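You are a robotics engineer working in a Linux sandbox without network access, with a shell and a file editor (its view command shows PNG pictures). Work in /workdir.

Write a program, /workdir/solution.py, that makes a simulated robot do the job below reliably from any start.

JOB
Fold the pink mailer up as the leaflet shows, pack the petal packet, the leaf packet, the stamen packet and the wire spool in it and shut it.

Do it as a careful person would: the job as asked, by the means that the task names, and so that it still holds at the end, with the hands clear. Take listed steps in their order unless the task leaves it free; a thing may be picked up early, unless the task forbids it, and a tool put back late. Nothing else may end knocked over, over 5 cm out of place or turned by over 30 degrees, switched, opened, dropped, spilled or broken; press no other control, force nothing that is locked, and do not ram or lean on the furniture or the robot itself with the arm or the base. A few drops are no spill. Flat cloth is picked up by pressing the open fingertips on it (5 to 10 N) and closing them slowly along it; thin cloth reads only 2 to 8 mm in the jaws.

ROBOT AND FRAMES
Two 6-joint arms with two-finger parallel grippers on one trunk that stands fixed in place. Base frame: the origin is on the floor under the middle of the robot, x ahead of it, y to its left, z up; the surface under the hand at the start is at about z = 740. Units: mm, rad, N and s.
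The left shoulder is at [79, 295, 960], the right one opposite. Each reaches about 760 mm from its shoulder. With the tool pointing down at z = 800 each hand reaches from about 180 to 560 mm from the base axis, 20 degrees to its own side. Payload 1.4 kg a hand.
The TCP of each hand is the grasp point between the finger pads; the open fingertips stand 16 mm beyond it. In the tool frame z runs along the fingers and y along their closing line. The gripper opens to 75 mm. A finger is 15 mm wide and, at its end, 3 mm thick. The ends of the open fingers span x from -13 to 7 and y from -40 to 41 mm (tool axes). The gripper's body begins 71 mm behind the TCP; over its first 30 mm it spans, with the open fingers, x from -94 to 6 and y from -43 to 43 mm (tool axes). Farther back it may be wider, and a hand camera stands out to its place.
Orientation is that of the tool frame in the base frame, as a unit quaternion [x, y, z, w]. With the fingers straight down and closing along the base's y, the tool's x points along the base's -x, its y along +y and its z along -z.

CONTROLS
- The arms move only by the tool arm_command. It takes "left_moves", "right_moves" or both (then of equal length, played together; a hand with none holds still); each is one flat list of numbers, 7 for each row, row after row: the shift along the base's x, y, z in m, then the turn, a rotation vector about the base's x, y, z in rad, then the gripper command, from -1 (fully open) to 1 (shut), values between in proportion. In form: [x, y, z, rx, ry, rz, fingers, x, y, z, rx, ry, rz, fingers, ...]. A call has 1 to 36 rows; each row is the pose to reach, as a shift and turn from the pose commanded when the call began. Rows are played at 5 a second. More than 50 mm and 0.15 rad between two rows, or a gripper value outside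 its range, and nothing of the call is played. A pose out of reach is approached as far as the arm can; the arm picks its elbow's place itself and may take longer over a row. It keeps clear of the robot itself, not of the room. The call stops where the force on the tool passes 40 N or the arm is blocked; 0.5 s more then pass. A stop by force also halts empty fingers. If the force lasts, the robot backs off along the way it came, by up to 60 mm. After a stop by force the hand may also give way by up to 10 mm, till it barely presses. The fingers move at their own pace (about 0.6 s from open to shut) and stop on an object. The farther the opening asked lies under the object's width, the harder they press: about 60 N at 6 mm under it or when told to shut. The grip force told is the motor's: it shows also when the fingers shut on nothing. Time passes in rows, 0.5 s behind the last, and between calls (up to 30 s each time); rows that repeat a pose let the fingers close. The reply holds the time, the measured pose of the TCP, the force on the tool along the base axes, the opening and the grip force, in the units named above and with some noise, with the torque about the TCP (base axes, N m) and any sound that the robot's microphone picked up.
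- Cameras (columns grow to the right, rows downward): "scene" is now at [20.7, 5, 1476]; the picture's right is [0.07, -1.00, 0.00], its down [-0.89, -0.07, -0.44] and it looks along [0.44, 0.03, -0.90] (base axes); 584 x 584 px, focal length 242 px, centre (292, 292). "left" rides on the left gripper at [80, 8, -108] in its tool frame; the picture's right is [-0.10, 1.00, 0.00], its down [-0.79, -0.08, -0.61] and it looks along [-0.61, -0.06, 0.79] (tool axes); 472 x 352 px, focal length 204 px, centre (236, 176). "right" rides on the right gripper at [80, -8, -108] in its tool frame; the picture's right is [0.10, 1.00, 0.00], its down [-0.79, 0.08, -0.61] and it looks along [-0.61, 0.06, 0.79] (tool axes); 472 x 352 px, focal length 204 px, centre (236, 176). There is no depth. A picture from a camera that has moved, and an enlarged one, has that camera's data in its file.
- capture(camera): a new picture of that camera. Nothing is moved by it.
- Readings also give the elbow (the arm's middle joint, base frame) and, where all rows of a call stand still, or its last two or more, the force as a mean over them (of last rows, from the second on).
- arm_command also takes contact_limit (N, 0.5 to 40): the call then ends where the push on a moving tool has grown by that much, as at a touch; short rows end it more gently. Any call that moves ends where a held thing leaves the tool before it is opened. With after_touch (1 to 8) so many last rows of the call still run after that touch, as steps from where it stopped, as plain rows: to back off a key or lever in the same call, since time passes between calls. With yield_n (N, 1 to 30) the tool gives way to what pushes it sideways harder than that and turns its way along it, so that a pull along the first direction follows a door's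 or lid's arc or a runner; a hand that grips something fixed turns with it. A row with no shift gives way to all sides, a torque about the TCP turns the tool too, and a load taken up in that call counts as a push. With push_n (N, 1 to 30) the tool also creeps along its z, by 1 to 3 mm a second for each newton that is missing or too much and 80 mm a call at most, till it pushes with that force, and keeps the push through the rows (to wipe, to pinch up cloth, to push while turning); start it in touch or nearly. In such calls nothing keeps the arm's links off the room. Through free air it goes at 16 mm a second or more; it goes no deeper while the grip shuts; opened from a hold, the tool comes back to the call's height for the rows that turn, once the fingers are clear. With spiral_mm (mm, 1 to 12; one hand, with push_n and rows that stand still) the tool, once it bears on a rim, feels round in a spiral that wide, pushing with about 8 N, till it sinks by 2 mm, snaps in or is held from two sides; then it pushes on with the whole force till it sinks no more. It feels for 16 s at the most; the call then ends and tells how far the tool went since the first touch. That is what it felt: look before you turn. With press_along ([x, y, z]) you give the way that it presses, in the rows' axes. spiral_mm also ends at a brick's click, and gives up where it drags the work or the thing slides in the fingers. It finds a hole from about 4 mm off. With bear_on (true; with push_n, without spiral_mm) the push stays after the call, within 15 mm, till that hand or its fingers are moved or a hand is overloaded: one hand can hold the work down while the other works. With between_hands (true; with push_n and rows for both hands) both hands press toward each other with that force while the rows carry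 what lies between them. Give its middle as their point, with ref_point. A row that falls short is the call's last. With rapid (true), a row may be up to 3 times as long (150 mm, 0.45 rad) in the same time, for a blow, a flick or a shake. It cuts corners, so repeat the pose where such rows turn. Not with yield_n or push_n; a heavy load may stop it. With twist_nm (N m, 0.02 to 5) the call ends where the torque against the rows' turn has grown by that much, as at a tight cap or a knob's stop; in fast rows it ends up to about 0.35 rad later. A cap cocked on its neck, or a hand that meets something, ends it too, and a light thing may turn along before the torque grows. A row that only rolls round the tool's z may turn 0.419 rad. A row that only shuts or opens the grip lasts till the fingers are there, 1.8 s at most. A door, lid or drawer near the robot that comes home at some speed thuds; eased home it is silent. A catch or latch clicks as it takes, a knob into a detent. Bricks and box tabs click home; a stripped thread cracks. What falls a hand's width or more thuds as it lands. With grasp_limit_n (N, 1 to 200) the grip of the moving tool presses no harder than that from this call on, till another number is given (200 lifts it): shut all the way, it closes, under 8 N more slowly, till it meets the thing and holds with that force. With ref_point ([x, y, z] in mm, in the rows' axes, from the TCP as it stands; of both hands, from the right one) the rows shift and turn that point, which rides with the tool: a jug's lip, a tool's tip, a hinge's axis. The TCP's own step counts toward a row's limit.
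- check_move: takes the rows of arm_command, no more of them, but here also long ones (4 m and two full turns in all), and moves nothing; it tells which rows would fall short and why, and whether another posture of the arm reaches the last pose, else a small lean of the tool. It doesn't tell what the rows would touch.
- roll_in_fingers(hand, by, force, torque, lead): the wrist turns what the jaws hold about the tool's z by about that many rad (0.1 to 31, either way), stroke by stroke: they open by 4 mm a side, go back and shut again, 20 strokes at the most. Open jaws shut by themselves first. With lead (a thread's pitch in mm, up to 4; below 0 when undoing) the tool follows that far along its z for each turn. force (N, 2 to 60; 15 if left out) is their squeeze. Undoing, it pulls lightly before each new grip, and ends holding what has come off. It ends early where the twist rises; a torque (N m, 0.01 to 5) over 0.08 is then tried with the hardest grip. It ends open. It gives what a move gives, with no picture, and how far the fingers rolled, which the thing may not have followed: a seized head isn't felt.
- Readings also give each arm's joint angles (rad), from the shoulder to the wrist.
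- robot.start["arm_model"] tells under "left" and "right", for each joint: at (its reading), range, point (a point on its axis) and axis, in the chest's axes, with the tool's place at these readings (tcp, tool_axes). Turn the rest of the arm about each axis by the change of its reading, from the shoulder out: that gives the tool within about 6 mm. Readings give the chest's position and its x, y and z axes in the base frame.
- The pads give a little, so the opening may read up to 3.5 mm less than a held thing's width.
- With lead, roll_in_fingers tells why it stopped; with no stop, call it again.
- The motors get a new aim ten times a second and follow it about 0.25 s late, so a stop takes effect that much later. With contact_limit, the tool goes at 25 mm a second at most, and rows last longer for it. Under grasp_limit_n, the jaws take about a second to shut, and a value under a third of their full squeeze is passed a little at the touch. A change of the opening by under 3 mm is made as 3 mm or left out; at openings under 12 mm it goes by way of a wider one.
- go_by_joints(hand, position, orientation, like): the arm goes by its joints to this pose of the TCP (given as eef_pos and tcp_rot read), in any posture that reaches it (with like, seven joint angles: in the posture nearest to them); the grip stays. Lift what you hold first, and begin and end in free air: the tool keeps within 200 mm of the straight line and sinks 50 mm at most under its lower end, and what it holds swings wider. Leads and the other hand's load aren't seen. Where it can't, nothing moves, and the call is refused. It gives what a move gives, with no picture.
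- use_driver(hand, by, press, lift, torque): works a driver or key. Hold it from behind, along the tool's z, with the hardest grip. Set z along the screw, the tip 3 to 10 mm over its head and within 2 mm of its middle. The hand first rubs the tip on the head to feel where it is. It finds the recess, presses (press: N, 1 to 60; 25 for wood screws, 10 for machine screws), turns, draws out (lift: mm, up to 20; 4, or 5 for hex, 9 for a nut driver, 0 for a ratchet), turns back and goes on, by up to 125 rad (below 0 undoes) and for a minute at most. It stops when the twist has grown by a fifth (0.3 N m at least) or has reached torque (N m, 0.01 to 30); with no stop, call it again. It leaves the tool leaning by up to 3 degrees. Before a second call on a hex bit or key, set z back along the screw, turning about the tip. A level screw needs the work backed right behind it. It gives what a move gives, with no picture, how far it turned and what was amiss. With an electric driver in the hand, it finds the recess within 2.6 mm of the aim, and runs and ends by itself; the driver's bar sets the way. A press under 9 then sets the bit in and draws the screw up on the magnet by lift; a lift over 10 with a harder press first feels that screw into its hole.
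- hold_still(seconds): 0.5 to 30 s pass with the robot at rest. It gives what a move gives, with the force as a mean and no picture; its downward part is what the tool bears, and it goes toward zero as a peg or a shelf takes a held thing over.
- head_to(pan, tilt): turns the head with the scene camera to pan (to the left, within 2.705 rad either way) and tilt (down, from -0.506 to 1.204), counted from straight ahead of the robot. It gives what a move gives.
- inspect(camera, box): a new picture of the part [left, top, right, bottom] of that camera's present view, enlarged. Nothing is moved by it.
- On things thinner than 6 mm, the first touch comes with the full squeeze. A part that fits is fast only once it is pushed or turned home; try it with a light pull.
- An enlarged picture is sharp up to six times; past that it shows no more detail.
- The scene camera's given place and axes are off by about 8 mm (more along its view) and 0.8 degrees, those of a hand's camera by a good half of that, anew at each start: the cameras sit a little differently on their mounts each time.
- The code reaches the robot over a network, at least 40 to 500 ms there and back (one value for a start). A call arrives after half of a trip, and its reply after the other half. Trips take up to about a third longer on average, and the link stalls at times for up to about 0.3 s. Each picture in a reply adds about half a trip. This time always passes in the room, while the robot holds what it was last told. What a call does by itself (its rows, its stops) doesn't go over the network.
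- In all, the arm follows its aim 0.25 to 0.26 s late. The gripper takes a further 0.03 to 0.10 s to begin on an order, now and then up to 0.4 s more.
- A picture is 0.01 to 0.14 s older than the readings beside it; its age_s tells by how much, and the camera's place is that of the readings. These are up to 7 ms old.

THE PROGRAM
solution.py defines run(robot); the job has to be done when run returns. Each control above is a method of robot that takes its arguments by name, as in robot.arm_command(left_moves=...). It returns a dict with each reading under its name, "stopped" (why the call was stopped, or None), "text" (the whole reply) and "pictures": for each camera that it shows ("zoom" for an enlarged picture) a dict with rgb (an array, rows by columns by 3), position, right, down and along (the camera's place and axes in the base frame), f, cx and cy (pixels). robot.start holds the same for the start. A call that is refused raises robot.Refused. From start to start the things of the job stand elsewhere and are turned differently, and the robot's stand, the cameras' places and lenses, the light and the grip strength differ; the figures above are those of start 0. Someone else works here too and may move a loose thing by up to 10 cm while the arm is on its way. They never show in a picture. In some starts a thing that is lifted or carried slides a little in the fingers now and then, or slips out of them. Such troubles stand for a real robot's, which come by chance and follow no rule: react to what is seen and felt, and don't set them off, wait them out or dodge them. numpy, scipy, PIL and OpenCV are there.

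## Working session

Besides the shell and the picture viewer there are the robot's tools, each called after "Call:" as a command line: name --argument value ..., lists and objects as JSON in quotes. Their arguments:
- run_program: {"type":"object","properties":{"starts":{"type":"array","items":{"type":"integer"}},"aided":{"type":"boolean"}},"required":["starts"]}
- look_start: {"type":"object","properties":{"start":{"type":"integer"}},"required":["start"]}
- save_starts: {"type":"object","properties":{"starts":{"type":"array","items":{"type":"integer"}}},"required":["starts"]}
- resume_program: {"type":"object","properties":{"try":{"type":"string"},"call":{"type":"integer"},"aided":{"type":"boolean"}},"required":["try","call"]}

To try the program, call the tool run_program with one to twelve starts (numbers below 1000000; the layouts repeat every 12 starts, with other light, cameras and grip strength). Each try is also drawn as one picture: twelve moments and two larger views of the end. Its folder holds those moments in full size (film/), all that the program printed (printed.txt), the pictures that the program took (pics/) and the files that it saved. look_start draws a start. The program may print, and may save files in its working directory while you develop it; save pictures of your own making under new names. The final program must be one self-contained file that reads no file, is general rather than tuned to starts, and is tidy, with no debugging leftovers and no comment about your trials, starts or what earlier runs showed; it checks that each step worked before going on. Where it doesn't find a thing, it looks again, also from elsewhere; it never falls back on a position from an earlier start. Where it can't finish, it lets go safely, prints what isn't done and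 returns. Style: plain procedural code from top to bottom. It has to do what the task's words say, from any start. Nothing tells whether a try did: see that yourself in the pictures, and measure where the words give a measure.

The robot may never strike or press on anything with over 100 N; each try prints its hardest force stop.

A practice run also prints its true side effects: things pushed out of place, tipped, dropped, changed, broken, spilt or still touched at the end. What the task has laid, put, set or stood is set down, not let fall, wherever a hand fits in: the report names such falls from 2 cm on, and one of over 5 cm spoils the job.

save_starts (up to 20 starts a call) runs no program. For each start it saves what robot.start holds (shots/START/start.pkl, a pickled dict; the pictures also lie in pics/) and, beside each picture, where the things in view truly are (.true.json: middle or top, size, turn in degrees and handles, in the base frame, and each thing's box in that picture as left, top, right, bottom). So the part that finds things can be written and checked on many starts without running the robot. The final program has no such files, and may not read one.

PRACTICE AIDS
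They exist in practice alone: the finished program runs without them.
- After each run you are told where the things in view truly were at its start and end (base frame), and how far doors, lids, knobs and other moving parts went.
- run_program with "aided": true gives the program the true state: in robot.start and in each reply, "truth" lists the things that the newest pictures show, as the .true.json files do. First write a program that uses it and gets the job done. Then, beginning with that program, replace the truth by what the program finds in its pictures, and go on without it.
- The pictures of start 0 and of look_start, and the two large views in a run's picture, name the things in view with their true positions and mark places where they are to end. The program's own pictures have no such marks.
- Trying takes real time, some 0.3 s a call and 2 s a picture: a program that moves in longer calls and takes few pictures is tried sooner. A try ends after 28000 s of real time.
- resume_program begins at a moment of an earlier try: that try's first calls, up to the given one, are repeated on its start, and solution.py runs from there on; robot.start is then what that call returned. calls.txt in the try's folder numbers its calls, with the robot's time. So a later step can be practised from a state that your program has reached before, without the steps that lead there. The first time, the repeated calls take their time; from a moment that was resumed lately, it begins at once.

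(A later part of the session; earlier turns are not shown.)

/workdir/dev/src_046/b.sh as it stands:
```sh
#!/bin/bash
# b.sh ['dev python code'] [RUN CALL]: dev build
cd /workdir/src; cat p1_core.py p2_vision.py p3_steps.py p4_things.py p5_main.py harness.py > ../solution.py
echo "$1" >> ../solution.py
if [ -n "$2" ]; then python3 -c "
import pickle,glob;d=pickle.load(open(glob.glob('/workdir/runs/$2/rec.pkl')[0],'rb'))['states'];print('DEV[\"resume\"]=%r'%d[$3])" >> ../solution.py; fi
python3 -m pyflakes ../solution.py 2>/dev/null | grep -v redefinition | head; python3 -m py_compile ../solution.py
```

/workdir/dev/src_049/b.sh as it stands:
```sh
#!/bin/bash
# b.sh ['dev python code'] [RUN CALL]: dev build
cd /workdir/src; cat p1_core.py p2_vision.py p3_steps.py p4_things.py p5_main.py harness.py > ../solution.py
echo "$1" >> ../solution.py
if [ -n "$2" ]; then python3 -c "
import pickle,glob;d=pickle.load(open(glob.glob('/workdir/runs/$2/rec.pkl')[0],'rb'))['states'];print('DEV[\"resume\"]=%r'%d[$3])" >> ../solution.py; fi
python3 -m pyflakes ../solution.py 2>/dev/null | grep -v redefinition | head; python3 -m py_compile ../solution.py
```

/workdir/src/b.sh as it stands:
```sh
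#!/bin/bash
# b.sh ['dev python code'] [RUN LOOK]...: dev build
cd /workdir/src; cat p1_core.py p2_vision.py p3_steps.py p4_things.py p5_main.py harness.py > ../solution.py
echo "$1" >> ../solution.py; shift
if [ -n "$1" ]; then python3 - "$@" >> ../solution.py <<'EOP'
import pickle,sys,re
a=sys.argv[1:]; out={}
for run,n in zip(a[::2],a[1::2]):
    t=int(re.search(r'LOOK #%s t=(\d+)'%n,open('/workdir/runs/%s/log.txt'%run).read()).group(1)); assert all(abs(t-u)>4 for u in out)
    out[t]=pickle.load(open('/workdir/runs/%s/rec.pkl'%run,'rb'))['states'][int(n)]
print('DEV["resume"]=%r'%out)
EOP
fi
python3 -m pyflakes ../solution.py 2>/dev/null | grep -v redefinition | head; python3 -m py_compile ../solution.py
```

```bash
cd /workdir; src/b.sh ""; rm -rf dev/src_062; cp -r src dev/src_062
```

```text
(no output)
```

Call:
run_program --starts '[24,25,26,27,28,29,30,31,32,33,34,35]' --aided true

```text
start 24: the program ran to its end; ended at 1196 s after 475 calls; force stops 0; side effects: none; picture: runs/062_start24/film.png
truly, at the start (base frame, mm): pink mailer middle [365.0, 81.0, 741.0], turned -89.0 degrees; petal packet middle [385.0, 404.0, 749.0], turned -99.0 degrees; pink mailer inside top [369.0, 81.0, 743.0], turned -89.0 degrees; leaf packet middle [489.0, 312.0, 748.0], turned 140.0 degrees; stamen packet middle [276.0, -341.0, 748.0], turned 123.0 degrees; wire spool middle [445.0, -329.0, 748.0], turned -89.0 degrees; pink mailer left outer wall middle [362.0, 211.0, 741.0], turned to -0.0 degrees (shut 90.0, open 0.0); pink mailer left wall top middle [361.0, 245.0, 741.0], turned to 0.0 degrees (shut 90.0, open 0.0); pink mailer right wall top middle [369.0, -84.0, 741.0], turned to 0.0 degrees (shut 90.0, open 0.0); pink mailer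 left front ear middle [276.0, 198.0, 741.0], turned to -0.0 degrees (shut 90.0, open 0.0); pink mailer right inner wall middle [370.0, -118.0, 741.0], turned to 0.0 degrees (shut 90.0, open 0.0); pink mailer right front ear middle [282.0, -41.0, 741.0], turned to -0.0 degrees (shut 90.0, open 0.0); pink mailer right outer wall middle [368.0, -49.0, 741.0], turned to -0.0 degrees (shut 90.0, open 0.0); pink mailer left inner wall middle [361.0, 280.0, 741.0], turned to 0.0 degrees (shut 90.0, open 0.0); pink mailer left back ear middle [449.0, 203.0, 741.0], turned to 0.0 degrees (shut 90.0, open 0.0); pink mailer front wall middle [278.0, 78.0, 741.0], turned to 0.0 degrees (shut 90.0, open 0.0)
truly, at the end (base frame, mm): pink mailer middle [544.0, -11.0, 741.0], turned -92.0 degrees; pink mailer right front ear middle [510.0, -106.0, 772.0], turned to 89.5 degrees (shut 90.0, open 0.0); pink mailer right wall top middle [542.0, -107.0, 805.0], turned to 80.5 degrees (shut 90.0, open 0.0); pink mailer right outer wall middle [542.0, -110.0, 773.0], turned to 89.6 degrees (shut 90.0, open 0.0); pink mailer right inner wall middle [542.0, -103.0, 775.0], turned to 98.7 degrees (shut 90.0, open 0.0); pink mailer right lid wing middle [543.0, -99.0, 779.0], turned to 89.0 degrees (shut 90.0, open 0.0); pink mailer left wall top middle [547.0, 84.0, 805.0], turned to 86.8 degrees (shut 90.0, open 0.0); pink mailer left outer wall middle [547.0, 87.0, 773.0], turned to 89.6 degrees (shut 90.0, open 0.0); pink mailer left inner wall middle [547.0, 80.0, 774.0], turned to 93.2 degrees (shut 90.0, open 0.0); pink mailer left lid wing middle [548.0, 76.0, 779.0], turned to 88.4 degrees (shut 90.0, open 0.0); pink mailer front wall middle [488.0, -10.0, 773.0], turned to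 89.2 degrees (shut 90.0, open 0.0); pink mailer tuck flap middle [491.0, -10.0, 772.0], turned to 88.4 degrees (shut 90.0, open 0.0); pink mailer lid middle [545.0, -11.0, 802.0], turned to 91.2 degrees (shut 90.0, open 0.0)
truly, parts that move: pink mailer left outer wall turns from 90 (shut) to 0 (open) degrees: -0 at the start, -0 to 90.4 on the way, 89.6 at the end; pink mailer left wall top turns from 90 (shut) to 0 (open) degrees: 0 at the start, -0.1 to 99.1 on the way, 86.8 at the end; pink mailer right wall top turns from 90 (shut) to 0 (open) degrees: 0 at the start, 0 to 94.7 on the way, 80.5 at the end; pink mailer left front ear turns from 90 (shut) to 0 (open) degrees: -0 at the start, -10.8 to 150 on the way, 89.5 at the end; pink mailer right inner wall turns from 90 (shut) to 0 (open) degrees: 0 at the start, 0 to 109.2 on the way, 98.7 at the end; pink mailer right front ear turns from 90 (shut) to 0 (open) degrees: -0 at the start, -10.8 to 153.8 on the way, 89.5 at the end; pink mailer right outer wall turns from 90 (shut) to 0 (open) degrees: -0 at the start, -0 to 90.4 on the way, 89.6 at the end; pink mailer left inner wall turns from 90 (shut) to 0 (open) degrees: 0 at the start, 0 to 104.6 on the way, 93.2 at the end
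The mailer is folded, packed and shut.

start 25: the program ran to its end; ended at 77 s after 77 calls; force stops 0; side effects: none; picture: runs/062_start25/film.png
truly, at the start (base frame, mm): pink mailer middle [392.0, 17.0, 741.0], turned -173.0 degrees; petal packet middle [461.0, 209.0, 749.0], turned -44.0 degrees; pink mailer inside top [392.0, 13.0, 743.0], turned -173.0 degrees; leaf packet middle [343.0, 247.0, 748.0], turned 144.0 degrees; stamen packet middle [327.0, -395.0, 748.0], turned -92.0 degrees; wire spool middle [249.0, -177.0, 748.0], turned -5.0 degrees; pink mailer right back ear middle [283.0, -83.0, 741.0], turned to 0.0 degrees (shut 90.0, open 0.0); pink mailer right lid wing middle [303.0, -170.0, 741.0], turned to 0.0 degrees (shut 90.0, open 0.0); pink mailer front wall middle [382.0, 104.0, 741.0], turned to 0.0 degrees (shut 90.0, open 0.0); pink mailer back wall middle [402.0, -71.0, 741.0], turned to -0.0 degrees (shut 90.0, open 0.0); pink mailer lid middle [412.0, -157.0, 741.0], turned to -0.0 degrees (shut 90.0, open 0.0); pink mailer right front ear middle [263.0, 89.0, 741.0], turned to -0.0 degrees (shut 90.0, open 0.0); pink mailer right outer wall middle [263.0, 2.0, 741.0], turned to -0.0 degrees (shut 90.0, open 0.0); pink mailer right wall top middle [228.0, -3.0, 741.0], turned to -0.0 degrees (shut 90.0, open 0.0); pink mailer right inner wall middle [194.0, -7.0, 741.0], turned to -0.0 degrees (shut 90.0, open 0.0); pink mailer left front ear middle [501.0, 117.0, 741.0], turned to -0.0 degrees (shut 90.0, open 0.0)
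truly, at the end (base frame, mm): pink mailer middle [392.0, 17.0, 741.0], turned -173.0 degrees; petal packet middle [461.0, 209.0, 749.0], turned -44.0 degrees; pink mailer inside top [392.0, 13.0, 743.0], turned -173.0 degrees; leaf packet middle [343.0, 247.0, 748.0], turned 144.0 degrees; stamen packet middle [327.0, -395.0, 748.0], turned -92.0 degrees; wire spool middle [249.0, -177.0, 748.0], turned -5.0 degrees; pink mailer tuck flap middle [422.0, -239.0, 741.0], turned to -0.0 degrees (shut 90.0, open 0.0); pink mailer right lid wing middle [303.0, -170.0, 741.0], turned to 0.0 degrees (shut 90.0, open 0.0); pink mailer lid middle [412.0, -157.0, 741.0], turned to -0.0 degrees (shut 90.0, open 0.0); pink mailer front wall middle [382.0, 104.0, 741.0], turned to 0.0 degrees (shut 90.0, open 0.0); pink mailer right front ear middle [263.0, 89.0, 741.0], turned to -0.0 degrees (shut 90.0, open 0.0); pink mailer right back ear middle [283.0, -83.0, 741.0], turned to 0.0 degrees (shut 90.0, open 0.0); pink mailer left lid wing middle [522.0, -144.0, 741.0], turned to 0.0 degrees (shut 90.0, open 0.0); pink mailer left front ear middle [501.0, 117.0, 741.0], turned to -0.0 degrees (shut 90.0, open 0.0); pink mailer back wall middle [402.0, -71.0, 741.0], turned to -0.0 degrees (shut 90.0, open 0.0); pink mailer left back ear middle [521.0, -55.0, 741.0], turned to 0.0 degrees (shut 90.0, open 0.0)
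truly, parts that move: pink mailer right back ear turns from 90 (shut) to 0 (open) degrees: 0 at the start, 0 to 0 on the way, 0 at the end; pink mailer right lid wing turns from 90 (shut) to 0 (open) degrees: 0 at the start, 0 to 0 on the way, 0 at the end; pink mailer front wall turns from 90 (shut) to 0 (open) degrees: 0 at the start, 0 to 0 on the way, 0 at the end; pink mailer back wall turns from 90 (shut) to 0 (open) degrees: -0 at the start, -0 to -0 on the way, -0 at the end; pink mailer lid turns from 90 (shut) to 0 (open) degrees: -0 at the start, -0 to -0 on the way, -0 at the end; pink mailer right front ear turns from 90 (shut) to 0 (open) degrees: -0 at the start, -0 to -0 on the way, -0 at the end; pink mailer right outer wall turns from 90 (shut) to 0 (open) degrees: -0 at the start, -0 to -0 on the way, -0 at the end; pink mailer right wall top turns from 90 (shut) to 0 (open) degrees: -0 at the start, -0 to -0 on the way, -0 at the end
Setback: the flat mailer was not found
Setback: the flat mailer was not found
Setback: the flat mailer was not found
Setback: the flat mailer was not found
Setback: the flat mailer was not found
Setback: the flat mailer was not found
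Setback: the flat mailer was not found
Not done: the walls are not all folded and locked.
Not done: still to be packed are the petal packet, the leaf packet, the stamen packet, the wire spool.
Not done: the mailer is not shut.

start 26: the program ran to its end; ended at 1332 s after 468 calls; force stops 0; side effects: none; picture: runs/062_start26/film.png
truly, at the start (base frame, mm): pink mailer middle [496.0, -92.0, 741.0], turned 96.0 degrees; petal packet middle [310.0, 100.0, 749.0], turned -113.0 degrees; pink mailer inside top [492.0, -92.0, 743.0], turned 96.0 degrees; leaf packet middle [493.0, 305.0, 748.0], turned -118.0 degrees; stamen packet middle [354.0, -412.0, 748.0], turned 56.0 degrees; wire spool middle [276.0, -437.0, 748.0], turned -152.0 degrees; pink mailer left lid wing middle [334.0, -220.0, 741.0], turned to 0.0 degrees (shut 90.0, open 0.0); pink mailer right lid wing middle [310.0, -1.0, 741.0], turned to 0.0 degrees (shut 90.0, open 0.0); pink mailer left back ear middle [422.0, -221.0, 741.0], turned to 0.0 degrees (shut 90.0, open 0.0); pink mailer lid middle [322.0, -111.0, 741.0], turned to -0.0 degrees (shut 90.0, open 0.0); pink mailer right back ear middle [397.0, 18.0, 741.0], turned to 0.0 degrees (shut 90.0, open 0.0); pink mailer tuck flap middle [240.0, -120.0, 741.0], turned to -0.0 degrees (shut 90.0, open 0.0); pink mailer back wall middle [408.0, -101.0, 741.0], turned to -0.0 degrees (shut 90.0, open 0.0); pink mailer left outer wall middle [510.0, -221.0, 741.0], turned to -0.0 degrees (shut 90.0, open 0.0); pink mailer left wall top middle [513.0, -256.0, 741.0], turned to 0.0 degrees (shut 90.0, open 0.0); pink mailer left inner wall middle [517.0, -290.0, 741.0], turned to 0.0 degrees (shut 90.0, open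 0.0)
truly, at the end (base frame, mm): pink mailer middle [544.0, -15.0, 741.0], turned -86.0 degrees; pink mailer right wall top middle [550.0, -110.0, 805.0], turned to 81.2 degrees (shut 90.0, open 0.0); pink mailer left wall top middle [537.0, 80.0, 805.0], turned to 84.1 degrees (shut 90.0, open 0.0); pink mailer left front ear middle [505.0, 78.0, 772.0], turned to 89.5 degrees (shut 90.0, open 0.0); pink mailer left outer wall middle [537.0, 83.0, 773.0], turned to 89.6 degrees (shut 90.0, open 0.0); pink mailer right outer wall middle [551.0, -113.0, 773.0], turned to 89.6 degrees (shut 90.0, open 0.0); pink mailer right inner wall middle [550.0, -106.0, 775.0], turned to 98.1 degrees (shut 90.0, open 0.0); pink mailer left inner wall middle [537.0, 77.0, 774.0], turned to 96.1 degrees (shut 90.0, open 0.0); pink mailer right lid wing middle [551.0, -102.0, 779.0], turned to 89.0 degrees (shut 90.0, open 0.0); pink mailer left lid wing middle [538.0, 73.0, 779.0], turned to 88.2 degrees (shut 90.0, open 0.0); pink mailer front wall middle [487.0, -19.0, 773.0], turned to 89.2 degrees (shut 90.0, open 0.0); pink mailer tuck flap middle [490.0, -19.0, 772.0], turned to 88.3 degrees (shut 90.0, open 0.0)
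truly, parts that move: pink mailer left lid wing turns from 90 (shut) to 0 (open) degrees: 0 at the start, -2.6 to 89.2 on the way, 88.2 at the end; pink mailer right lid wing turns from 90 (shut) to 0 (open) degrees: 0 at the start, -25.8 to 93.2 on the way, 89 at the end; pink mailer left back ear turns from 90 (shut) to 0 (open) degrees: 0 at the start, -50.7 to 150.5 on the way, 89.5 at the end; pink mailer lid turns from 90 (shut) to 0 (open) degrees: -0 at the start, -13.5 to 91.3 on the way, 91.3 at the end; pink mailer right back ear turns from 90 (shut) to 0 (open) degrees: 0 at the start, -50.7 to 152.3 on the way, 89.5 at the end; pink mailer tuck flap turns from 90 (shut) to 0 (open) degrees: -0 at the start, -0.6 to 118.6 on the way, 88.3 at the end; pink mailer back wall turns from 90 (shut) to 0 (open) degrees: -0 at the start, -0 to 154.1 on the way, 91.1 at the end; pink mailer left outer wall turns from 90 (shut) to 0 (open) degrees: -0 at the start, -0.3 to 90.4 on the way, 89.6 at the end
Setback: stopped in row 3 (right hand): the held thing left the tool; the commanded pose is now the measured one
The mailer is folded, packed and shut.

start 27: the program ran to its end; ended at 1341 s after 563 calls; force stops 0; side effects: none; picture: runs/062_start27/film.png
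truly, at the start (base frame, mm): pink mailer middle [392.0, 37.0, 741.0], turned 115.0 degrees; petal packet middle [334.0, 346.0, 749.0], turned 26.0 degrees; pink mailer inside top [388.0, 35.0, 743.0], turned 115.0 degrees; leaf packet middle [482.0, 262.0, 748.0], turned 82.0 degrees; stamen packet middle [596.0, -251.0, 748.0], turned -68.0 degrees; wire spool middle [393.0, -253.0, 748.0], turned 167.0 degrees; pink mailer right wall top middle [322.0, 186.0, 741.0], turned to 0.0 degrees (shut 90.0, open 0.0); pink mailer right inner wall middle [308.0, 217.0, 741.0], turned to 0.0 degrees (shut 90.0, open 0.0); pink mailer left lid wing middle [281.0, -137.0, 741.0], turned to 0.0 degrees (shut 90.0, open 0.0); pink mailer right outer wall middle [337.0, 155.0, 741.0], turned to -0.0 degrees (shut 90.0, open 0.0); pink mailer left back ear middle [365.0, -108.0, 741.0], turned to 0.0 degrees (shut 90.0, open 0.0); pink mailer right front ear middle [420.0, 182.0, 741.0], turned to -0.0 degrees (shut 90.0, open 0.0); pink mailer lid middle [234.0, -37.0, 741.0], turned to -0.0 degrees (shut 90.0, open 0.0); pink mailer back wall middle [312.0, -1.0, 741.0], turned to -0.0 degrees (shut 90.0, open 0.0); pink mailer right back ear middle [263.0, 109.0, 741.0], turned to 0.0 degrees (shut 90.0, open 0.0); pink mailer left outer wall middle [447.0, -81.0, 741.0], turned to -0.0 degrees (shut 90.0, open 0.0)
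truly, at the end (base frame, mm): pink mailer middle [541.0, -12.0, 741.0], turned -85.0 degrees; pink mailer right wall top middle [549.0, -107.0, 805.0], turned to 80.3 degrees (shut 90.0, open 0.0); pink mailer left wall top middle [533.0, 83.0, 805.0], turned to 81.7 degrees (shut 90.0, open 0.0); pink mailer left front ear middle [502.0, 80.0, 772.0], turned to 89.5 degrees (shut 90.0, open 0.0); pink mailer right outer wall middle [549.0, -110.0, 773.0], turned to 89.6 degrees (shut 90.0, open 0.0); pink mailer left outer wall middle [533.0, 86.0, 773.0], turned to 89.7 degrees (shut 90.0, open 0.0); pink mailer right inner wall middle [548.0, -103.0, 775.0], turned to 99.0 degrees (shut 90.0, open 0.0); pink mailer right lid wing middle [549.0, -99.0, 779.0], turned to 89.0 degrees (shut 90.0, open 0.0); pink mailer left inner wall middle [534.0, 79.0, 774.0], turned to 98.5 degrees (shut 90.0, open 0.0); pink mailer left lid wing middle [535.0, 76.0, 779.0], turned to 88.1 degrees (shut 90.0, open 0.0); pink mailer front wall middle [484.0, -17.0, 773.0], turned to 89.3 degrees (shut 90.0, open 0.0); pink mailer tuck flap middle [487.0, -16.0, 772.0], turned to 88.1 degrees (shut 90.0, open 0.0)
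truly, parts that move: pink mailer right wall top turns from 90 (shut) to 0 (open) degrees: 0 at the start, 0 to 93 on the way, 80.3 at the end; pink mailer right inner wall turns from 90 (shut) to 0 (open) degrees: 0 at the start, -0.1 to 109.1 on the way, 99 at the end; pink mailer left lid wing turns from 90 (shut) to 0 (open) degrees: 0 at the start, 0 to 88.5 on the way, 88.1 at the end; pink mailer right outer wall turns from 90 (shut) to 0 (open) degrees: -0 at the start, -0 to 90.4 on the way, 89.6 at the end; pink mailer left back ear turns from 90 (shut) to 0 (open) degrees: 0 at the start, -45.2 to 146.5 on the way, 89.5 at the end; pink mailer right front ear turns from 90 (shut) to 0 (open) degrees: -0 at the start, -4.8 to 150.4 on the way, 89.5 at the end; pink mailer lid turns from 90 (shut) to 0 (open) degrees: -0 at the start, -15.1 to 91.5 on the way, 91.5 at the end; pink mailer back wall turns from 90 (shut) to 0 (open) degrees: -0 at the start, -0.1 to 152.6 on the way, 90.9 at the end
Setback: stopped in row 3 (right hand): the held thing left the tool; the commanded pose is now the measured one
The mailer is folded, packed and shut.

start 28: the program ran to its end; ended at 1211 s after 498 calls; force stops 0; side effects: none; picture: runs/062_start28/film.png
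truly, at the start (base frame, mm): pink mailer middle [457.0, -83.0, 741.0], turned -87.0 degrees; petal packet middle [401.0, 248.0, 749.0], turned -6.0 degrees; pink mailer inside top [461.0, -82.0, 743.0], turned -87.0 degrees; leaf packet middle [579.0, 212.0, 748.0], turned -8.0 degrees; stamen packet middle [587.0, -330.0, 748.0], turned -20.0 degrees; wire spool middle [418.0, -429.0, 748.0], turned 154.0 degrees; pink mailer right front ear middle [376.0, -207.0, 741.0], turned to -0.0 degrees (shut 90.0, open 0.0); pink mailer front wall middle [369.0, -87.0, 741.0], turned to 0.0 degrees (shut 90.0, open 0.0); pink mailer right outer wall middle [463.0, -212.0, 741.0], turned to -0.0 degrees (shut 90.0, open 0.0); pink mailer right wall top middle [465.0, -247.0, 741.0], turned to 0.0 degrees (shut 90.0, open 0.0); pink mailer right inner wall middle [467.0, -281.0, 741.0], turned to 0.0 degrees (shut 90.0, open 0.0); pink mailer left front ear middle [364.0, 33.0, 741.0], turned to -0.0 degrees (shut 90.0, open 0.0); pink mailer right back ear middle [549.0, -198.0, 741.0], turned to 0.0 degrees (shut 90.0, open 0.0); pink mailer back wall middle [545.0, -78.0, 741.0], turned to -0.0 degrees (shut 90.0, open 0.0); pink mailer left wall top middle [448.0, 82.0, 741.0], turned to 0.0 degrees (shut 90.0, open 0.0); pink mailer left inner wall middle [447.0, 116.0, 741.0], turned to 0.0 degrees (shut 90.0, open 0.0)
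truly, at the end (base frame, mm): pink mailer middle [531.0, 4.0, 741.0], turned -85.0 degrees; pink mailer right wall top middle [538.0, -90.0, 805.0], turned to 80.4 degrees (shut 90.0, open 0.0); pink mailer left wall top middle [523.0, 99.0, 805.0], turned to 83.4 degrees (shut 90.0, open 0.0); pink mailer left front ear middle [492.0, 97.0, 772.0], turned to 89.5 degrees (shut 90.0, open 0.0); pink mailer right outer wall middle [539.0, -94.0, 773.0], turned to 89.6 degrees (shut 90.0, open 0.0); pink mailer left outer wall middle [523.0, 103.0, 773.0], turned to 89.6 degrees (shut 90.0, open 0.0); pink mailer right inner wall middle [538.0, -87.0, 775.0], turned to 98.9 degrees (shut 90.0, open 0.0); pink mailer left inner wall middle [524.0, 96.0, 774.0], turned to 96.9 degrees (shut 90.0, open 0.0); pink mailer right lid wing middle [539.0, -83.0, 779.0], turned to 89.0 degrees (shut 90.0, open 0.0); pink mailer left lid wing middle [525.0, 92.0, 779.0], turned to 88.0 degrees (shut 90.0, open 0.0); pink mailer front wall middle [474.0, 0.0, 773.0], turned to 89.2 degrees (shut 90.0, open 0.0); pink mailer tuck flap middle [477.0, 0.0, 772.0], turned to 88.3 degrees (shut 90.0, open 0.0)
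truly, parts that move: pink mailer right front ear turns from 90 (shut) to 0 (open) degrees: -0 at the start, -5.7 to 148.7 on the way, 89.5 at the end; pink mailer front wall turns from 90 (shut) to 0 (open) degrees: 0 at the start, 0 to 137.7 on the way, 89.2 at the end; pink mailer right outer wall turns from 90 (shut) to 0 (open) degrees: -0 at the start, -0 to 90.4 on the way, 89.6 at the end; pink mailer right wall top turns from 90 (shut) to 0 (open) degrees: 0 at the start, 0 to 95.7 on the way, 80.4 at the end; pink mailer right inner wall turns from 90 (shut) to 0 (open) degrees: 0 at the start, 0 to 110 on the way, 98.9 at the end; pink mailer left front ear turns from 90 (shut) to 0 (open) degrees: -0 at the start, -5.7 to 148.4 on the way, 89.5 at the end; pink mailer right back ear turns from 90 (shut) to 0 (open) degrees: 0 at the start, -44.5 to 150.4 on the way, 89.5 at the end; pink mailer back wall turns from 90 (shut) to 0 (open) degrees: -0 at the start, -0.1 to 152.4 on the way, 91.1 at the end
Setback: stopped in row 3 (right hand): the held thing left the tool; the commanded pose is now the measured one
Setback: stopped in row 3 (left hand): the held thing left the tool; the commanded pose is now the measured one
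The mailer is folded, packed and shut.

start 29: the program ran to its end; ended at 1380 s after 556 calls; force stops 1, the hardest at 40 N; side effects: none; picture: runs/062_start29/film.png
truly, at the start (base frame, mm): pink mailer middle [375.0, 28.0, 741.0], turned -63.0 degrees; petal packet middle [414.0, 375.0, 749.0], turned 166.0 degrees; pink mailer inside top [379.0, 29.0, 743.0], turned -63.0 degrees; leaf packet middle [560.0, 277.0, 748.0], turned -22.0 degrees; stamen packet middle [419.0, -349.0, 748.0], turned -17.0 degrees; wire spool middle [609.0, -137.0, 748.0], turned 54.0 degrees; pink mailer right front ear middle [353.0, -119.0, 741.0], turned to -0.0 degrees (shut 90.0, open 0.0); pink mailer front wall middle [297.0, -13.0, 741.0], turned to 0.0 degrees (shut 90.0, open 0.0); pink mailer right outer wall middle [435.0, -88.0, 741.0], turned to -0.0 degrees (shut 90.0, open 0.0); pink mailer left outer wall middle [315.0, 143.0, 741.0], turned to -0.0 degrees (shut 90.0, open 0.0); pink mailer right wall top middle [451.0, -119.0, 741.0], turned to 0.0 degrees (shut 90.0, open 0.0); pink mailer left wall top middle [300.0, 174.0, 741.0], turned to 0.0 degrees (shut 90.0, open 0.0); pink mailer left front ear middle [243.0, 95.0, 741.0], turned to -0.0 degrees (shut 90.0, open 0.0); pink mailer right inner wall middle [466.0, -149.0, 741.0], turned to 0.0 degrees (shut 90.0, open 0.0); pink mailer left inner wall middle [284.0, 205.0, 741.0], turned to 0.0 degrees (shut 90.0, open 0.0); pink mailer left back ear middle [397.0, 174.0, 741.0], turned to 0.0 degrees (shut 90.0, open 0.0)
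truly, at the end (base frame, mm): pink mailer middle [532.0, -8.0, 741.0], turned -91.0 degrees; petal packet middle [537.0, 36.0, 752.0], turned 177.0 degrees; pink mailer inside top [536.0, -8.0, 743.0], turned -91.0 degrees; leaf packet middle [538.0, -16.0, 751.0], turned -3.0 degrees; stamen packet middle [549.0, -59.0, 751.0], turned -2.0 degrees; wire spool middle [502.0, -56.0, 751.0], turned 81.0 degrees; pink mailer right lid wing middle [532.0, -95.0, 831.0], turned to 87.7 degrees (shut 90.0, open 0.0); pink mailer right wall top middle [530.0, -103.0, 805.0], turned to 80.4 degrees (shut 90.0, open 0.0); pink mailer right outer wall middle [530.0, -106.0, 773.0], turned to 89.6 degrees (shut 90.0, open 0.0); pink mailer right inner wall middle [530.0, -99.0, 775.0], turned to 98.9 degrees (shut 90.0, open 0.0); pink mailer left lid wing middle [536.0, 80.0, 831.0], turned to 87.7 degrees (shut 90.0, open 0.0); pink mailer left wall top middle [535.0, 88.0, 805.0], turned to 81.1 degrees (shut 90.0, open 0.0); pink mailer left outer wall middle [535.0, 91.0, 773.0], turned to 89.6 degrees (shut 90.0, open 0.0); pink mailer left inner wall middle [535.0, 84.0, 775.0], turned to 98.1 degrees (shut 90.0, open 0.0); pink mailer tuck flap middle [489.0, -6.0, 879.0], turned to 65.9 degrees (shut 90.0, open 0.0); pink mailer front wall middle [476.0, -6.0, 773.0], turned to 89.9 degrees (shut 90.0, open 0.0)
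truly, parts that move: pink mailer right front ear turns from 90 (shut) to 0 (open) degrees: -0 at the start, -12.5 to 155.1 on the way, 89.5 at the end; pink mailer front wall turns from 90 (shut) to 0 (open) degrees: 0 at the start, 0 to 141 on the way, 89.9 at the end; pink mailer right outer wall turns from 90 (shut) to 0 (open) degrees: -0 at the start, -0 to 90.4 on the way, 89.6 at the end; pink mailer left outer wall turns from 90 (shut) to 0 (open) degrees: -0 at the start, -0.1 to 90.4 on the way, 89.6 at the end; pink mailer right wall top turns from 90 (shut) to 0 (open) degrees: 0 at the start, 0 to 92.8 on the way, 80.4 at the end; pink mailer left wall top turns from 90 (shut) to 0 (open) degrees: 0 at the start, -0.9 to 98.8 on the way, 81.1 at the end; pink mailer left front ear turns from 90 (shut) to 0 (open) degrees: -0 at the start, -12.5 to 146.8 on the way, 89.5 at the end; pink mailer right inner wall turns from 90 (shut) to 0 (open) degrees: 0 at the start, 0 to 111.5 on the way, 98.9 at the end
Setback: stopped in row 9 (right hand): the force on the tool passed its limit at 40 N (the readings are from after the stop); the commanded pose is now the measured one
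Setback: stopped in row 34 (left hand): the held thing left the tool; the commanded pose is now the measured one
Not done: the mailer is not shut.

start 30: the program ran to its end; ended at 1278 s after 513 calls; force stops 0; side effects: none; picture: runs/062_start30/film.png
truly, at the start (base frame, mm): pink mailer middle [472.0, -49.0, 741.0], turned -109.0 degrees; petal packet middle [362.0, 204.0, 749.0], turned 80.0 degrees; pink mailer inside top [476.0, -50.0, 743.0], turned -109.0 degrees; leaf packet middle [599.0, 268.0, 748.0], turned -51.0 degrees; stamen packet middle [490.0, -348.0, 748.0], turned 105.0 degrees; wire spool middle [378.0, -328.0, 748.0], turned -147.0 degrees; pink mailer right inner wall middle [406.0, -237.0, 741.0], turned to 0.0 degrees (shut 90.0, open 0.0); pink mailer right wall top middle [418.0, -205.0, 741.0], turned to 0.0 degrees (shut 90.0, open 0.0)
truly, at the end (base frame, mm): pink mailer middle [537.0, -9.0, 741.0], turned -87.0 degrees; pink mailer right wall top middle [541.0, -105.0, 805.0], turned to 80.2 degrees (shut 90.0, open 0.0); pink mailer left front ear middle [501.0, 84.0, 772.0], turned to 89.5 degrees (shut 90.0, open 0.0); pink mailer left wall top middle [532.0, 86.0, 805.0], turned to 86.7 degrees (shut 90.0, open 0.0); pink mailer right outer wall middle [542.0, -108.0, 773.0], turned to 89.6 degrees (shut 90.0, open 0.0); pink mailer left outer wall middle [532.0, 89.0, 773.0], turned to 89.6 degrees (shut 90.0, open 0.0); pink mailer right inner wall middle [541.0, -101.0, 775.0], turned to 99.0 degrees (shut 90.0, open 0.0); pink mailer right lid wing middle [542.0, -97.0, 779.0], turned to 89.0 degrees (shut 90.0, open 0.0); pink mailer left inner wall middle [533.0, 82.0,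 774.0], turned to 93.2 degrees (shut 90.0, open 0.0); pink mailer left lid wing middle [534.0, 78.0, 779.0], turned to 88.5 degrees (shut 90.0, open 0.0); pink mailer front wall middle [480.0, -12.0, 773.0], turned to 89.2 degrees (shut 90.0, open 0.0); pink mailer tuck flap middle [483.0, -12.0, 772.0], turned to 88.4 degrees (shut 90.0, open 0.0)
truly, parts that move: pink mailer right inner wall turns from 90 (shut) to 0 (open) degrees: 0 at the start, 0 to 110.6 on the way, 99 at the end; pink mailer right wall top turns from 90 (shut) to 0 (open) degrees: 0 at the start, 0 to 94.9 on the way, 80.2 at the end; pink mailer right front ear turns from 90 (shut) to 0 (open) degrees: -0 at the start, -6.1 to 153.7 on the way, 89.5 at the end; pink mailer right outer wall turns from 90 (shut) to 0 (open) degrees: -0 at the start, -0 to 90.3 on the way, 89.6 at the end; pink mailer left outer wall turns from 90 (shut) to 0 (open) degrees: -0 at the start, -0.1 to 90.4 on the way, 89.6 at the end; pink mailer front wall turns from 90 (shut) to 0 (open) degrees: 0 at the start, 0 to 137.9 on the way, 89.2 at the end; pink mailer left front ear turns from 90 (shut) to 0 (open) degrees: -0 at the start, -6.1 to 149.3 on the way, 89.5 at the end; pink mailer left wall top turns from 90 (shut) to 0 (open) degrees: 0 at the start, -0.6 to 99.2 on the way, 86.7 at the end
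The mailer is folded, packed and shut.

start 31: the program ran to its end; ended at 1703 s after 579 calls; force stops 0; side effects: none; picture: runs/062_start31/film.png
truly, at the start (base frame, mm): pink mailer middle [469.0, -69.0, 741.0], turned -126.0 degrees; petal packet middle [461.0, 170.0, 749.0], turned 114.0 degrees; pink mailer inside top [472.0, -71.0, 743.0], turned -126.0 degrees; leaf packet middle [555.0, 212.0, 748.0], turned -96.0 degrees; stamen packet middle [414.0, -343.0, 748.0], turned 97.0 degrees; wire spool middle [666.0, -404.0, 748.0], turned 68.0 degrees; pink mailer right wall top middle [371.0, -201.0, 741.0], turned to 0.0 degrees (shut 90.0, open 0.0); pink mailer right inner wall middle [350.0, -229.0, 741.0], turned to 0.0 degrees (shut 90.0, open 0.0); pink mailer right outer wall middle [391.0, -173.0, 741.0], turned to -0.0 degrees (shut 90.0, open 0.0); pink mailer right front ear middle [328.0, -114.0, 741.0], turned to -0.0 degrees (shut 90.0, open 0.0); pink mailer right back ear middle [467.0, -217.0, 741.0], turned to 0.0 degrees (shut 90.0, open 0.0); pink mailer front wall middle [398.0, -17.0, 741.0], turned to 0.0 degrees (shut 90.0, open 0.0); pink mailer left front ear middle [470.0, 79.0, 741.0], turned to -0.0 degrees (shut 90.0, open 0.0); pink mailer back wall middle [540.0, -121.0, 741.0], turned to -0.0 degrees (shut 90.0, open 0.0); pink mailer right lid wing middle [544.0, -261.0, 741.0], turned to 0.0 degrees (shut 90.0, open 0.0); pink mailer lid middle [609.0, -172.0, 741.0], turned to -0.0 degrees (shut 90.0, open 0.0)
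truly, at the end (base frame, mm): pink mailer middle [524.0, 3.0, 741.0], turned -86.0 degrees; petal packet middle [524.0, 66.0, 752.0], turned 178.0 degrees; pink mailer inside top [528.0, 4.0, 743.0], turned -86.0 degrees; leaf packet middle [526.0, 9.0, 751.0], turned -176.0 degrees; stamen packet middle [552.0, -36.0, 751.0], turned 5.0 degrees; wire spool middle [503.0, -42.0, 751.0], turned 104.0 degrees; pink mailer left lid wing middle [518.0, 91.0, 830.0], turned to 87.8 degrees (shut 90.0, open 0.0); pink mailer left wall top middle [517.0, 98.0, 805.0], turned to 88.4 degrees (shut 90.0, open 0.0); pink mailer right lid wing middle [531.0, -84.0, 830.0], turned to 87.9 degrees (shut 90.0, open 0.0); pink mailer right wall top middle [531.0, -92.0, 805.0], turned to 80.0 degrees (shut 90.0, open 0.0); pink mailer left outer wall middle [516.0, 102.0, 773.0], turned to 89.6 degrees (shut 90.0, open 0.0); pink mailer right outer wall middle [531.0, -95.0, 773.0], turned to 89.6 degrees (shut 90.0, open 0.0); pink mailer left inner wall middle [517.0, 94.0, 774.0], turned to 90.9 degrees (shut 90.0, open 0.0); pink mailer right inner wall middle [531.0, -88.0, 775.0], turned to 99.2 degrees (shut 90.0, open 0.0); pink mailer tuck flap middle [479.0, 0.0, 875.0], turned to 68.4 degrees (shut 90.0, open 0.0); pink mailer front wall middle [467.0, -1.0, 773.0], turned to 89.5 degrees (shut 90.0, open 0.0)
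truly, parts that move: pink mailer right wall top turns from 90 (shut) to 0 (open) degrees: 0 at the start, -0.1 to 92.8 on the way, 80 at the end; pink mailer right inner wall turns from 90 (shut) to 0 (open) degrees: 0 at the start, 0 to 111.3 on the way, 99.2 at the end; pink mailer right outer wall turns from 90 (shut) to 0 (open) degrees: -0 at the start, -0 to 90.4 on the way, 89.6 at the end; pink mailer right front ear turns from 90 (shut) to 0 (open) degrees: -0 at the start, -7.4 to 148.9 on the way, 89.5 at the end; pink mailer right back ear turns from 90 (shut) to 0 (open) degrees: 0 at the start, -36.5 to 152.6 on the way, 89.5 at the end; pink mailer front wall turns from 90 (shut) to 0 (open) degrees: 0 at the start, 0 to 138.5 on the way, 89.5 at the end; pink mailer left front ear turns from 90 (shut) to 0 (open) degrees: -0 at the start, -7.4 to 150.9 on the way, 89.5 at the end; pink mailer back wall turns from 90 (shut) to 0 (open) degrees: -0 at the start, -0.1 to 150.3 on the way, 91 at the end
Setback: stopped in row 3 (right hand): the held thing left the tool; the commanded pose is now the measured one
Setback: stopped in row 3 (left hand): the held thing left the tool; the commanded pose is now the measured one
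Setback: stopped in row 3 (left hand): the held thing left the tool; the commanded pose is now the measured one
Not done: the mailer is not shut.

start 32: the program ran to its end; ended at 1307 s after 480 calls; force stops 0; side effects: none; picture: runs/062_start32/film.png
truly, at the start (base frame, mm): pink mailer middle [336.0, -20.0, 741.0], turned -173.0 degrees; petal packet middle [299.0, 227.0, 749.0], turned -92.0 degrees; pink mailer inside top [337.0, -24.0, 743.0], turned -173.0 degrees; leaf packet middle [505.0, 178.0, 748.0], turned -134.0 degrees; stamen packet middle [447.0, -442.0, 748.0], turned -155.0 degrees; wire spool middle [223.0, -444.0, 748.0], turned 158.0 degrees; pink mailer front wall middle [326.0, 67.0, 741.0], turned to 0.0 degrees (shut 90.0, open 0.0); pink mailer right front ear middle [207.0, 52.0, 741.0], turned to -0.0 degrees (shut 90.0, open 0.0); pink mailer right outer wall middle [207.0, -36.0, 741.0], turned to -0.0 degrees (shut 90.0, open 0.0); pink mailer tuck flap middle [367.0, -275.0, 741.0], turned to -0.0 degrees (shut 90.0, open 0.0); pink mailer right wall top middle [172.0, -40.0, 741.0], turned to -0.0 degrees (shut 90.0, open 0.0); pink mailer lid middle [357.0, -193.0, 741.0], turned to -0.0 degrees (shut 90.0, open 0.0); pink mailer right lid wing middle [248.0, -207.0, 741.0], turned to 0.0 degrees (shut 90.0, open 0.0); pink mailer right inner wall middle [138.0, -44.0, 741.0], turned to -0.0 degrees (shut 90.0, open 0.0); pink mailer right back ear middle [227.0, -121.0, 741.0], turned to 0.0 degrees (shut 90.0, open 0.0); pink mailer back wall middle [347.0, -108.0, 741.0], turned to -0.0 degrees (shut 90.0, open 0.0)
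truly, at the end (base frame, mm): pink mailer middle [532.0, -5.0, 741.0], turned -88.0 degrees; pink mailer right wall top middle [536.0, -100.0, 805.0], turned to 81.3 degrees (shut 90.0, open 0.0); pink mailer right outer wall middle [536.0, -104.0, 773.0], turned to 89.6 degrees (shut 90.0, open 0.0); pink mailer left wall top middle [528.0, 90.0, 805.0], turned to 84.6 degrees (shut 90.0, open 0.0); pink mailer right inner wall middle [536.0, -96.0, 775.0], turned to 98.0 degrees (shut 90.0, open 0.0); pink mailer right lid wing middle [537.0, -92.0, 779.0], turned to 89.0 degrees (shut 90.0, open 0.0); pink mailer left outer wall middle [528.0, 93.0, 773.0], turned to 89.6 degrees (shut 90.0, open 0.0); pink mailer left inner wall middle [528.0, 87.0, 774.0], turned to 95.6 degrees (shut 90.0, open 0.0); pink mailer left lid wing middle [530.0, 83.0, 779.0], turned to 88.1 degrees (shut 90.0, open 0.0); pink mailer front wall middle [475.0, -8.0, 773.0], turned to 89.3 degrees (shut 90.0, open 0.0); pink mailer tuck flap middle [478.0, -7.0, 772.0], turned to 88.3 degrees (shut 90.0, open 0.0); pink mailer lid middle [533.0, -5.0, 802.0], turned to 91.3 degrees (shut 90.0, open 0.0)
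truly, parts that move: pink mailer front wall turns from 90 (shut) to 0 (open) degrees: 0 at the start, -0.1 to 138.7 on the way, 89.3 at the end; pink mailer right front ear turns from 90 (shut) to 0 (open) degrees: -0 at the start, -7.9 to 153.6 on the way, 89.5 at the end; pink mailer right outer wall turns from 90 (shut) to 0 (open) degrees: -0 at the start, -0 to 90.4 on the way, 89.6 at the end; pink mailer tuck flap turns from 90 (shut) to 0 (open) degrees: -0 at the start, -0.8 to 123.1 on the way, 88.3 at the end; pink mailer right wall top turns from 90 (shut) to 0 (open) degrees: -0 at the start, -0 to 94.8 on the way, 81.3 at the end; pink mailer lid turns from 90 (shut) to 0 (open) degrees: -0 at the start, -15.1 to 91.3 on the way, 91.3 at the end; pink mailer right lid wing turns from 90 (shut) to 0 (open) degrees: 0 at the start, -25.8 to 91.4 on the way, 89 at the end; pink mailer right inner wall turns from 90 (shut) to 0 (open) degrees: -0 at the start, -0 to 108 on the way, 98 at the end
Setback: stopped in row 3 (right hand): the held thing left the tool; the commanded pose is now the measured one
Setback: stopped in row 3 (left hand): the held thing left the tool; the commanded pose is now the measured one
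The mailer is folded, packed and shut.

start 33: the program ran to its end; ended at 1867 s after 623 calls; force stops 0; side effects: none; picture: runs/062_start33/film.png
truly, at the start (base frame, mm): pink mailer middle [390.0, -11.0, 741.0], turned -133.0 degrees; petal packet middle [468.0, 311.0, 749.0], turned 5.0 degrees; pink mailer inside top [393.0, -13.0, 743.0], turned -133.0 degrees; leaf packet middle [357.0, 245.0, 748.0], turned 74.0 degrees; stamen packet middle [286.0, -356.0, 748.0], turned 32.0 degrees; wire spool middle [362.0, -353.0, 748.0], turned 48.0 degrees; pink mailer right back ear middle [372.0, -158.0, 741.0], turned to 0.0 degrees (shut 90.0, open 0.0); pink mailer front wall middle [325.0, 49.0, 741.0], turned to 0.0 degrees (shut 90.0, open 0.0); pink mailer right inner wall middle [255.0, -157.0, 741.0], turned to 0.0 degrees (shut 90.0, open 0.0); pink mailer right wall top middle [278.0, -132.0, 741.0], turned to 0.0 degrees (shut 90.0, open 0.0); pink mailer right outer wall middle [302.0, -106.0, 741.0], turned to -0.0 degrees (shut 90.0, open 0.0); pink mailer right lid wing middle [443.0, -210.0, 741.0], turned to 0.0 degrees (shut 90.0, open 0.0); pink mailer right front ear middle [245.0, -40.0, 741.0], turned to -0.0 degrees (shut 90.0, open 0.0); pink mailer left front ear middle [407.0, 136.0, 741.0], turned to -0.0 degrees (shut 90.0, open 0.0); pink mailer back wall middle [455.0, -71.0, 741.0], turned to -0.0 degrees (shut 90.0, open 0.0); pink mailer lid middle [518.0, -129.0, 741.0], turned to -0.0 degrees (shut 90.0, open 0.0)
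truly, at the end (base frame, mm): pink mailer middle [536.0, -1.0, 741.0], turned -92.0 degrees; petal packet middle [548.0, 58.0, 752.0], turned -8.0 degrees; pink mailer inside top [540.0, -1.0, 743.0], turned -92.0 degrees; leaf packet middle [545.0, 4.0, 751.0], turned -7.0 degrees; stamen packet middle [555.0, -42.0, 751.0], turned -1.0 degrees; wire spool middle [506.0, -43.0, 751.0], turned 77.0 degrees; pink mailer right lid wing middle [537.0, -89.0, 833.0], turned to 87.4 degrees (shut 90.0, open 0.0); pink mailer right wall top middle [532.0, -96.0, 805.0], turned to 82.4 degrees (shut 90.0, open 0.0); pink mailer right outer wall middle [532.0, -99.0, 773.0], turned to 89.6 degrees (shut 90.0, open 0.0); pink mailer right inner wall middle [532.0, -92.0, 774.0], turned to 96.9 degrees (shut 90.0, open 0.0); pink mailer left lid wing middle [544.0, 87.0, 833.0], turned to 87.4 degrees (shut 90.0, open 0.0); pink mailer left wall top middle [540.0, 94.0, 805.0], turned to 81.4 degrees (shut 90.0, open 0.0); pink mailer left outer wall middle [540.0, 98.0, 773.0], turned to 89.6 degrees (shut 90.0, open 0.0); pink mailer left inner wall middle [540.0, 91.0, 775.0], turned to 97.9 degrees (shut 90.0, open 0.0); pink mailer tuck flap middle [498.0, 1.0, 881.0], turned to 70.6 degrees (shut 90.0, open 0.0); pink mailer front wall middle [480.0, 2.0, 773.0], turned to 89.9 degrees (shut 90.0, open 0.0)
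truly, parts that move: pink mailer right back ear turns from 90 (shut) to 0 (open) degrees: 0 at the start, -46.1 to 152.9 on the way, 89.5 at the end; pink mailer front wall turns from 90 (shut) to 0 (open) degrees: 0 at the start, 0 to 138.2 on the way, 89.9 at the end; pink mailer right inner wall turns from 90 (shut) to 0 (open) degrees: 0 at the start, 0 to 105.8 on the way, 96.9 at the end; pink mailer right wall top turns from 90 (shut) to 0 (open) degrees: 0 at the start, 0 to 97.8 on the way, 82.4 at the end; pink mailer right outer wall turns from 90 (shut) to 0 (open) degrees: -0 at the start, -0 to 90.4 on the way, 89.6 at the end; pink mailer right lid wing turns from 90 (shut) to 0 (open) degrees: 0 at the start, -25.2 to 89.5 on the way, 87.4 at the end; pink mailer right front ear turns from 90 (shut) to 0 (open) degrees: -0 at the start, -6.8 to 150.6 on the way, 89.5 at the end; pink mailer left front ear turns from 90 (shut) to 0 (open) degrees: -0 at the start, -6.8 to 147.9 on the way, 89.5 at the end
Not done: the mailer is not shut.

start 34: the program ran to its end; ended at 1682 s after 661 calls; force stops 0; side effects: none; picture: runs/062_start34/film.png
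truly, at the start (base frame, mm): pink mailer middle [338.0, 95.0, 741.0], turned -96.0 degrees; petal packet middle [455.0, 385.0, 749.0], turned -42.0 degrees; pink mailer inside top [342.0, 94.0, 743.0], turned -96.0 degrees; leaf packet middle [326.0, 397.0, 748.0], turned -118.0 degrees; stamen packet middle [490.0, -230.0, 748.0], turned -122.0 degrees; wire spool middle [298.0, -198.0, 748.0], turned -51.0 degrees; pink mailer right wall top middle [322.0, -69.0, 741.0], turned to 0.0 degrees (shut 90.0, open 0.0); pink mailer right inner wall middle [318.0, -104.0, 741.0], turned to 0.0 degrees (shut 90.0, open 0.0); pink mailer right outer wall middle [325.0, -35.0, 741.0], turned to -0.0 degrees (shut 90.0, open 0.0); pink mailer right front ear middle [240.0, -16.0, 741.0], turned to -0.0 degrees (shut 90.0, open 0.0); pink mailer right back ear middle [412.0, -33.0, 741.0], turned to 0.0 degrees (shut 90.0, open 0.0); pink mailer left wall top middle [355.0, 259.0, 741.0], turned to 0.0 degrees (shut 90.0, open 0.0); pink mailer left outer wall middle [351.0, 224.0, 741.0], turned to -0.0 degrees (shut 90.0, open 0.0); pink mailer left front ear middle [264.0, 223.0, 741.0], turned to -0.0 degrees (shut 90.0, open 0.0); pink mailer left inner wall middle [358.0, 293.0, 741.0], turned to 0.0 degrees (shut 90.0, open 0.0); pink mailer right lid wing middle [501.0, -33.0, 741.0], turned to 0.0 degrees (shut 90.0, open 0.0)
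truly, at the end (base frame, mm): pink mailer middle [487.0, 5.0, 741.0], turned -86.0 degrees; petal packet middle [489.0, 66.0, 752.0], turned -4.0 degrees; pink mailer inside top [491.0, 5.0, 743.0], turned -86.0 degrees; leaf packet middle [490.0, 15.0, 751.0], turned 178.0 degrees; stamen packet middle [512.0, -33.0, 751.0], turned -174.0 degrees; wire spool middle [463.0, -42.0, 751.0], turned -16.0 degrees; pink mailer left lid wing middle [482.0, 93.0, 829.0], turned to 87.9 degrees (shut 90.0, open 0.0); pink mailer left wall top middle [480.0, 100.0, 805.0], turned to 82.6 degrees (shut 90.0, open 0.0); pink mailer right lid wing middle [494.0, -83.0, 829.0], turned to 87.9 degrees (shut 90.0, open 0.0); pink mailer right wall top middle [493.0, -90.0, 805.0], turned to 80.7 degrees (shut 90.0, open 0.0); pink mailer left outer wall middle [480.0, 103.0, 773.0], turned to 89.6 degrees (shut 90.0, open 0.0); pink mailer left inner wall middle [481.0, 96.0, 774.0], turned to 96.7 degrees (shut 90.0, open 0.0); pink mailer right outer wall middle [494.0, -93.0, 773.0], turned to 89.6 degrees (shut 90.0, open 0.0); pink mailer right inner wall middle [493.0, -86.0, 775.0], turned to 98.6 degrees (shut 90.0, open 0.0); pink mailer tuck flap middle [442.0, 2.0, 874.0], turned to 69.0 degrees (shut 90.0, open 0.0); pink mailer front wall middle [430.0, 1.0, 773.0], turned to 89.5 degrees (shut 90.0, open 0.0)
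truly, parts that move: pink mailer right wall top turns from 90 (shut) to 0 (open) degrees: 0 at the start, 0 to 91.9 on the way, 80.7 at the end; pink mailer right inner wall turns from 90 (shut) to 0 (open) degrees: 0 at the start, 0 to 106.5 on the way, 98.6 at the end; pink mailer right outer wall turns from 90 (shut) to 0 (open) degrees: -0 at the start, -0.1 to 90.4 on the way, 89.6 at the end; pink mailer right front ear turns from 90 (shut) to 0 (open) degrees: -0 at the start, -6.5 to 154.4 on the way, 89.5 at the end; pink mailer right back ear turns from 90 (shut) to 0 (open) degrees: 0 at the start, -46.4 to 154.6 on the way, 89.5 at the end; pink mailer left wall top turns from 90 (shut) to 0 (open) degrees: 0 at the start, -0.5 to 98.5 on the way, 82.6 at the end; pink mailer left outer wall turns from 90 (shut) to 0 (open) degrees: -0 at the start, -0 to 90.4 on the way, 89.6 at the end; pink mailer left front ear turns from 90 (shut) to 0 (open) degrees: -0 at the start, -6.5 to 150.4 on the way, 89.5 at the end
Setback: stopped in row 3 (right hand): the held thing left the tool; the commanded pose is now the measured one
Setback: stopped in row 3 (right hand): the held thing left the tool; the commanded pose is now the measured one
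Setback: stopped in row 3 (left hand): the held thing left the tool; the commanded pose is now the measured one
Not done: the mailer is not shut.

start 35: the program ran to its end; ended at 1271 s after 504 calls; force stops 0; side effects: none; picture: runs/062_start35/film.png
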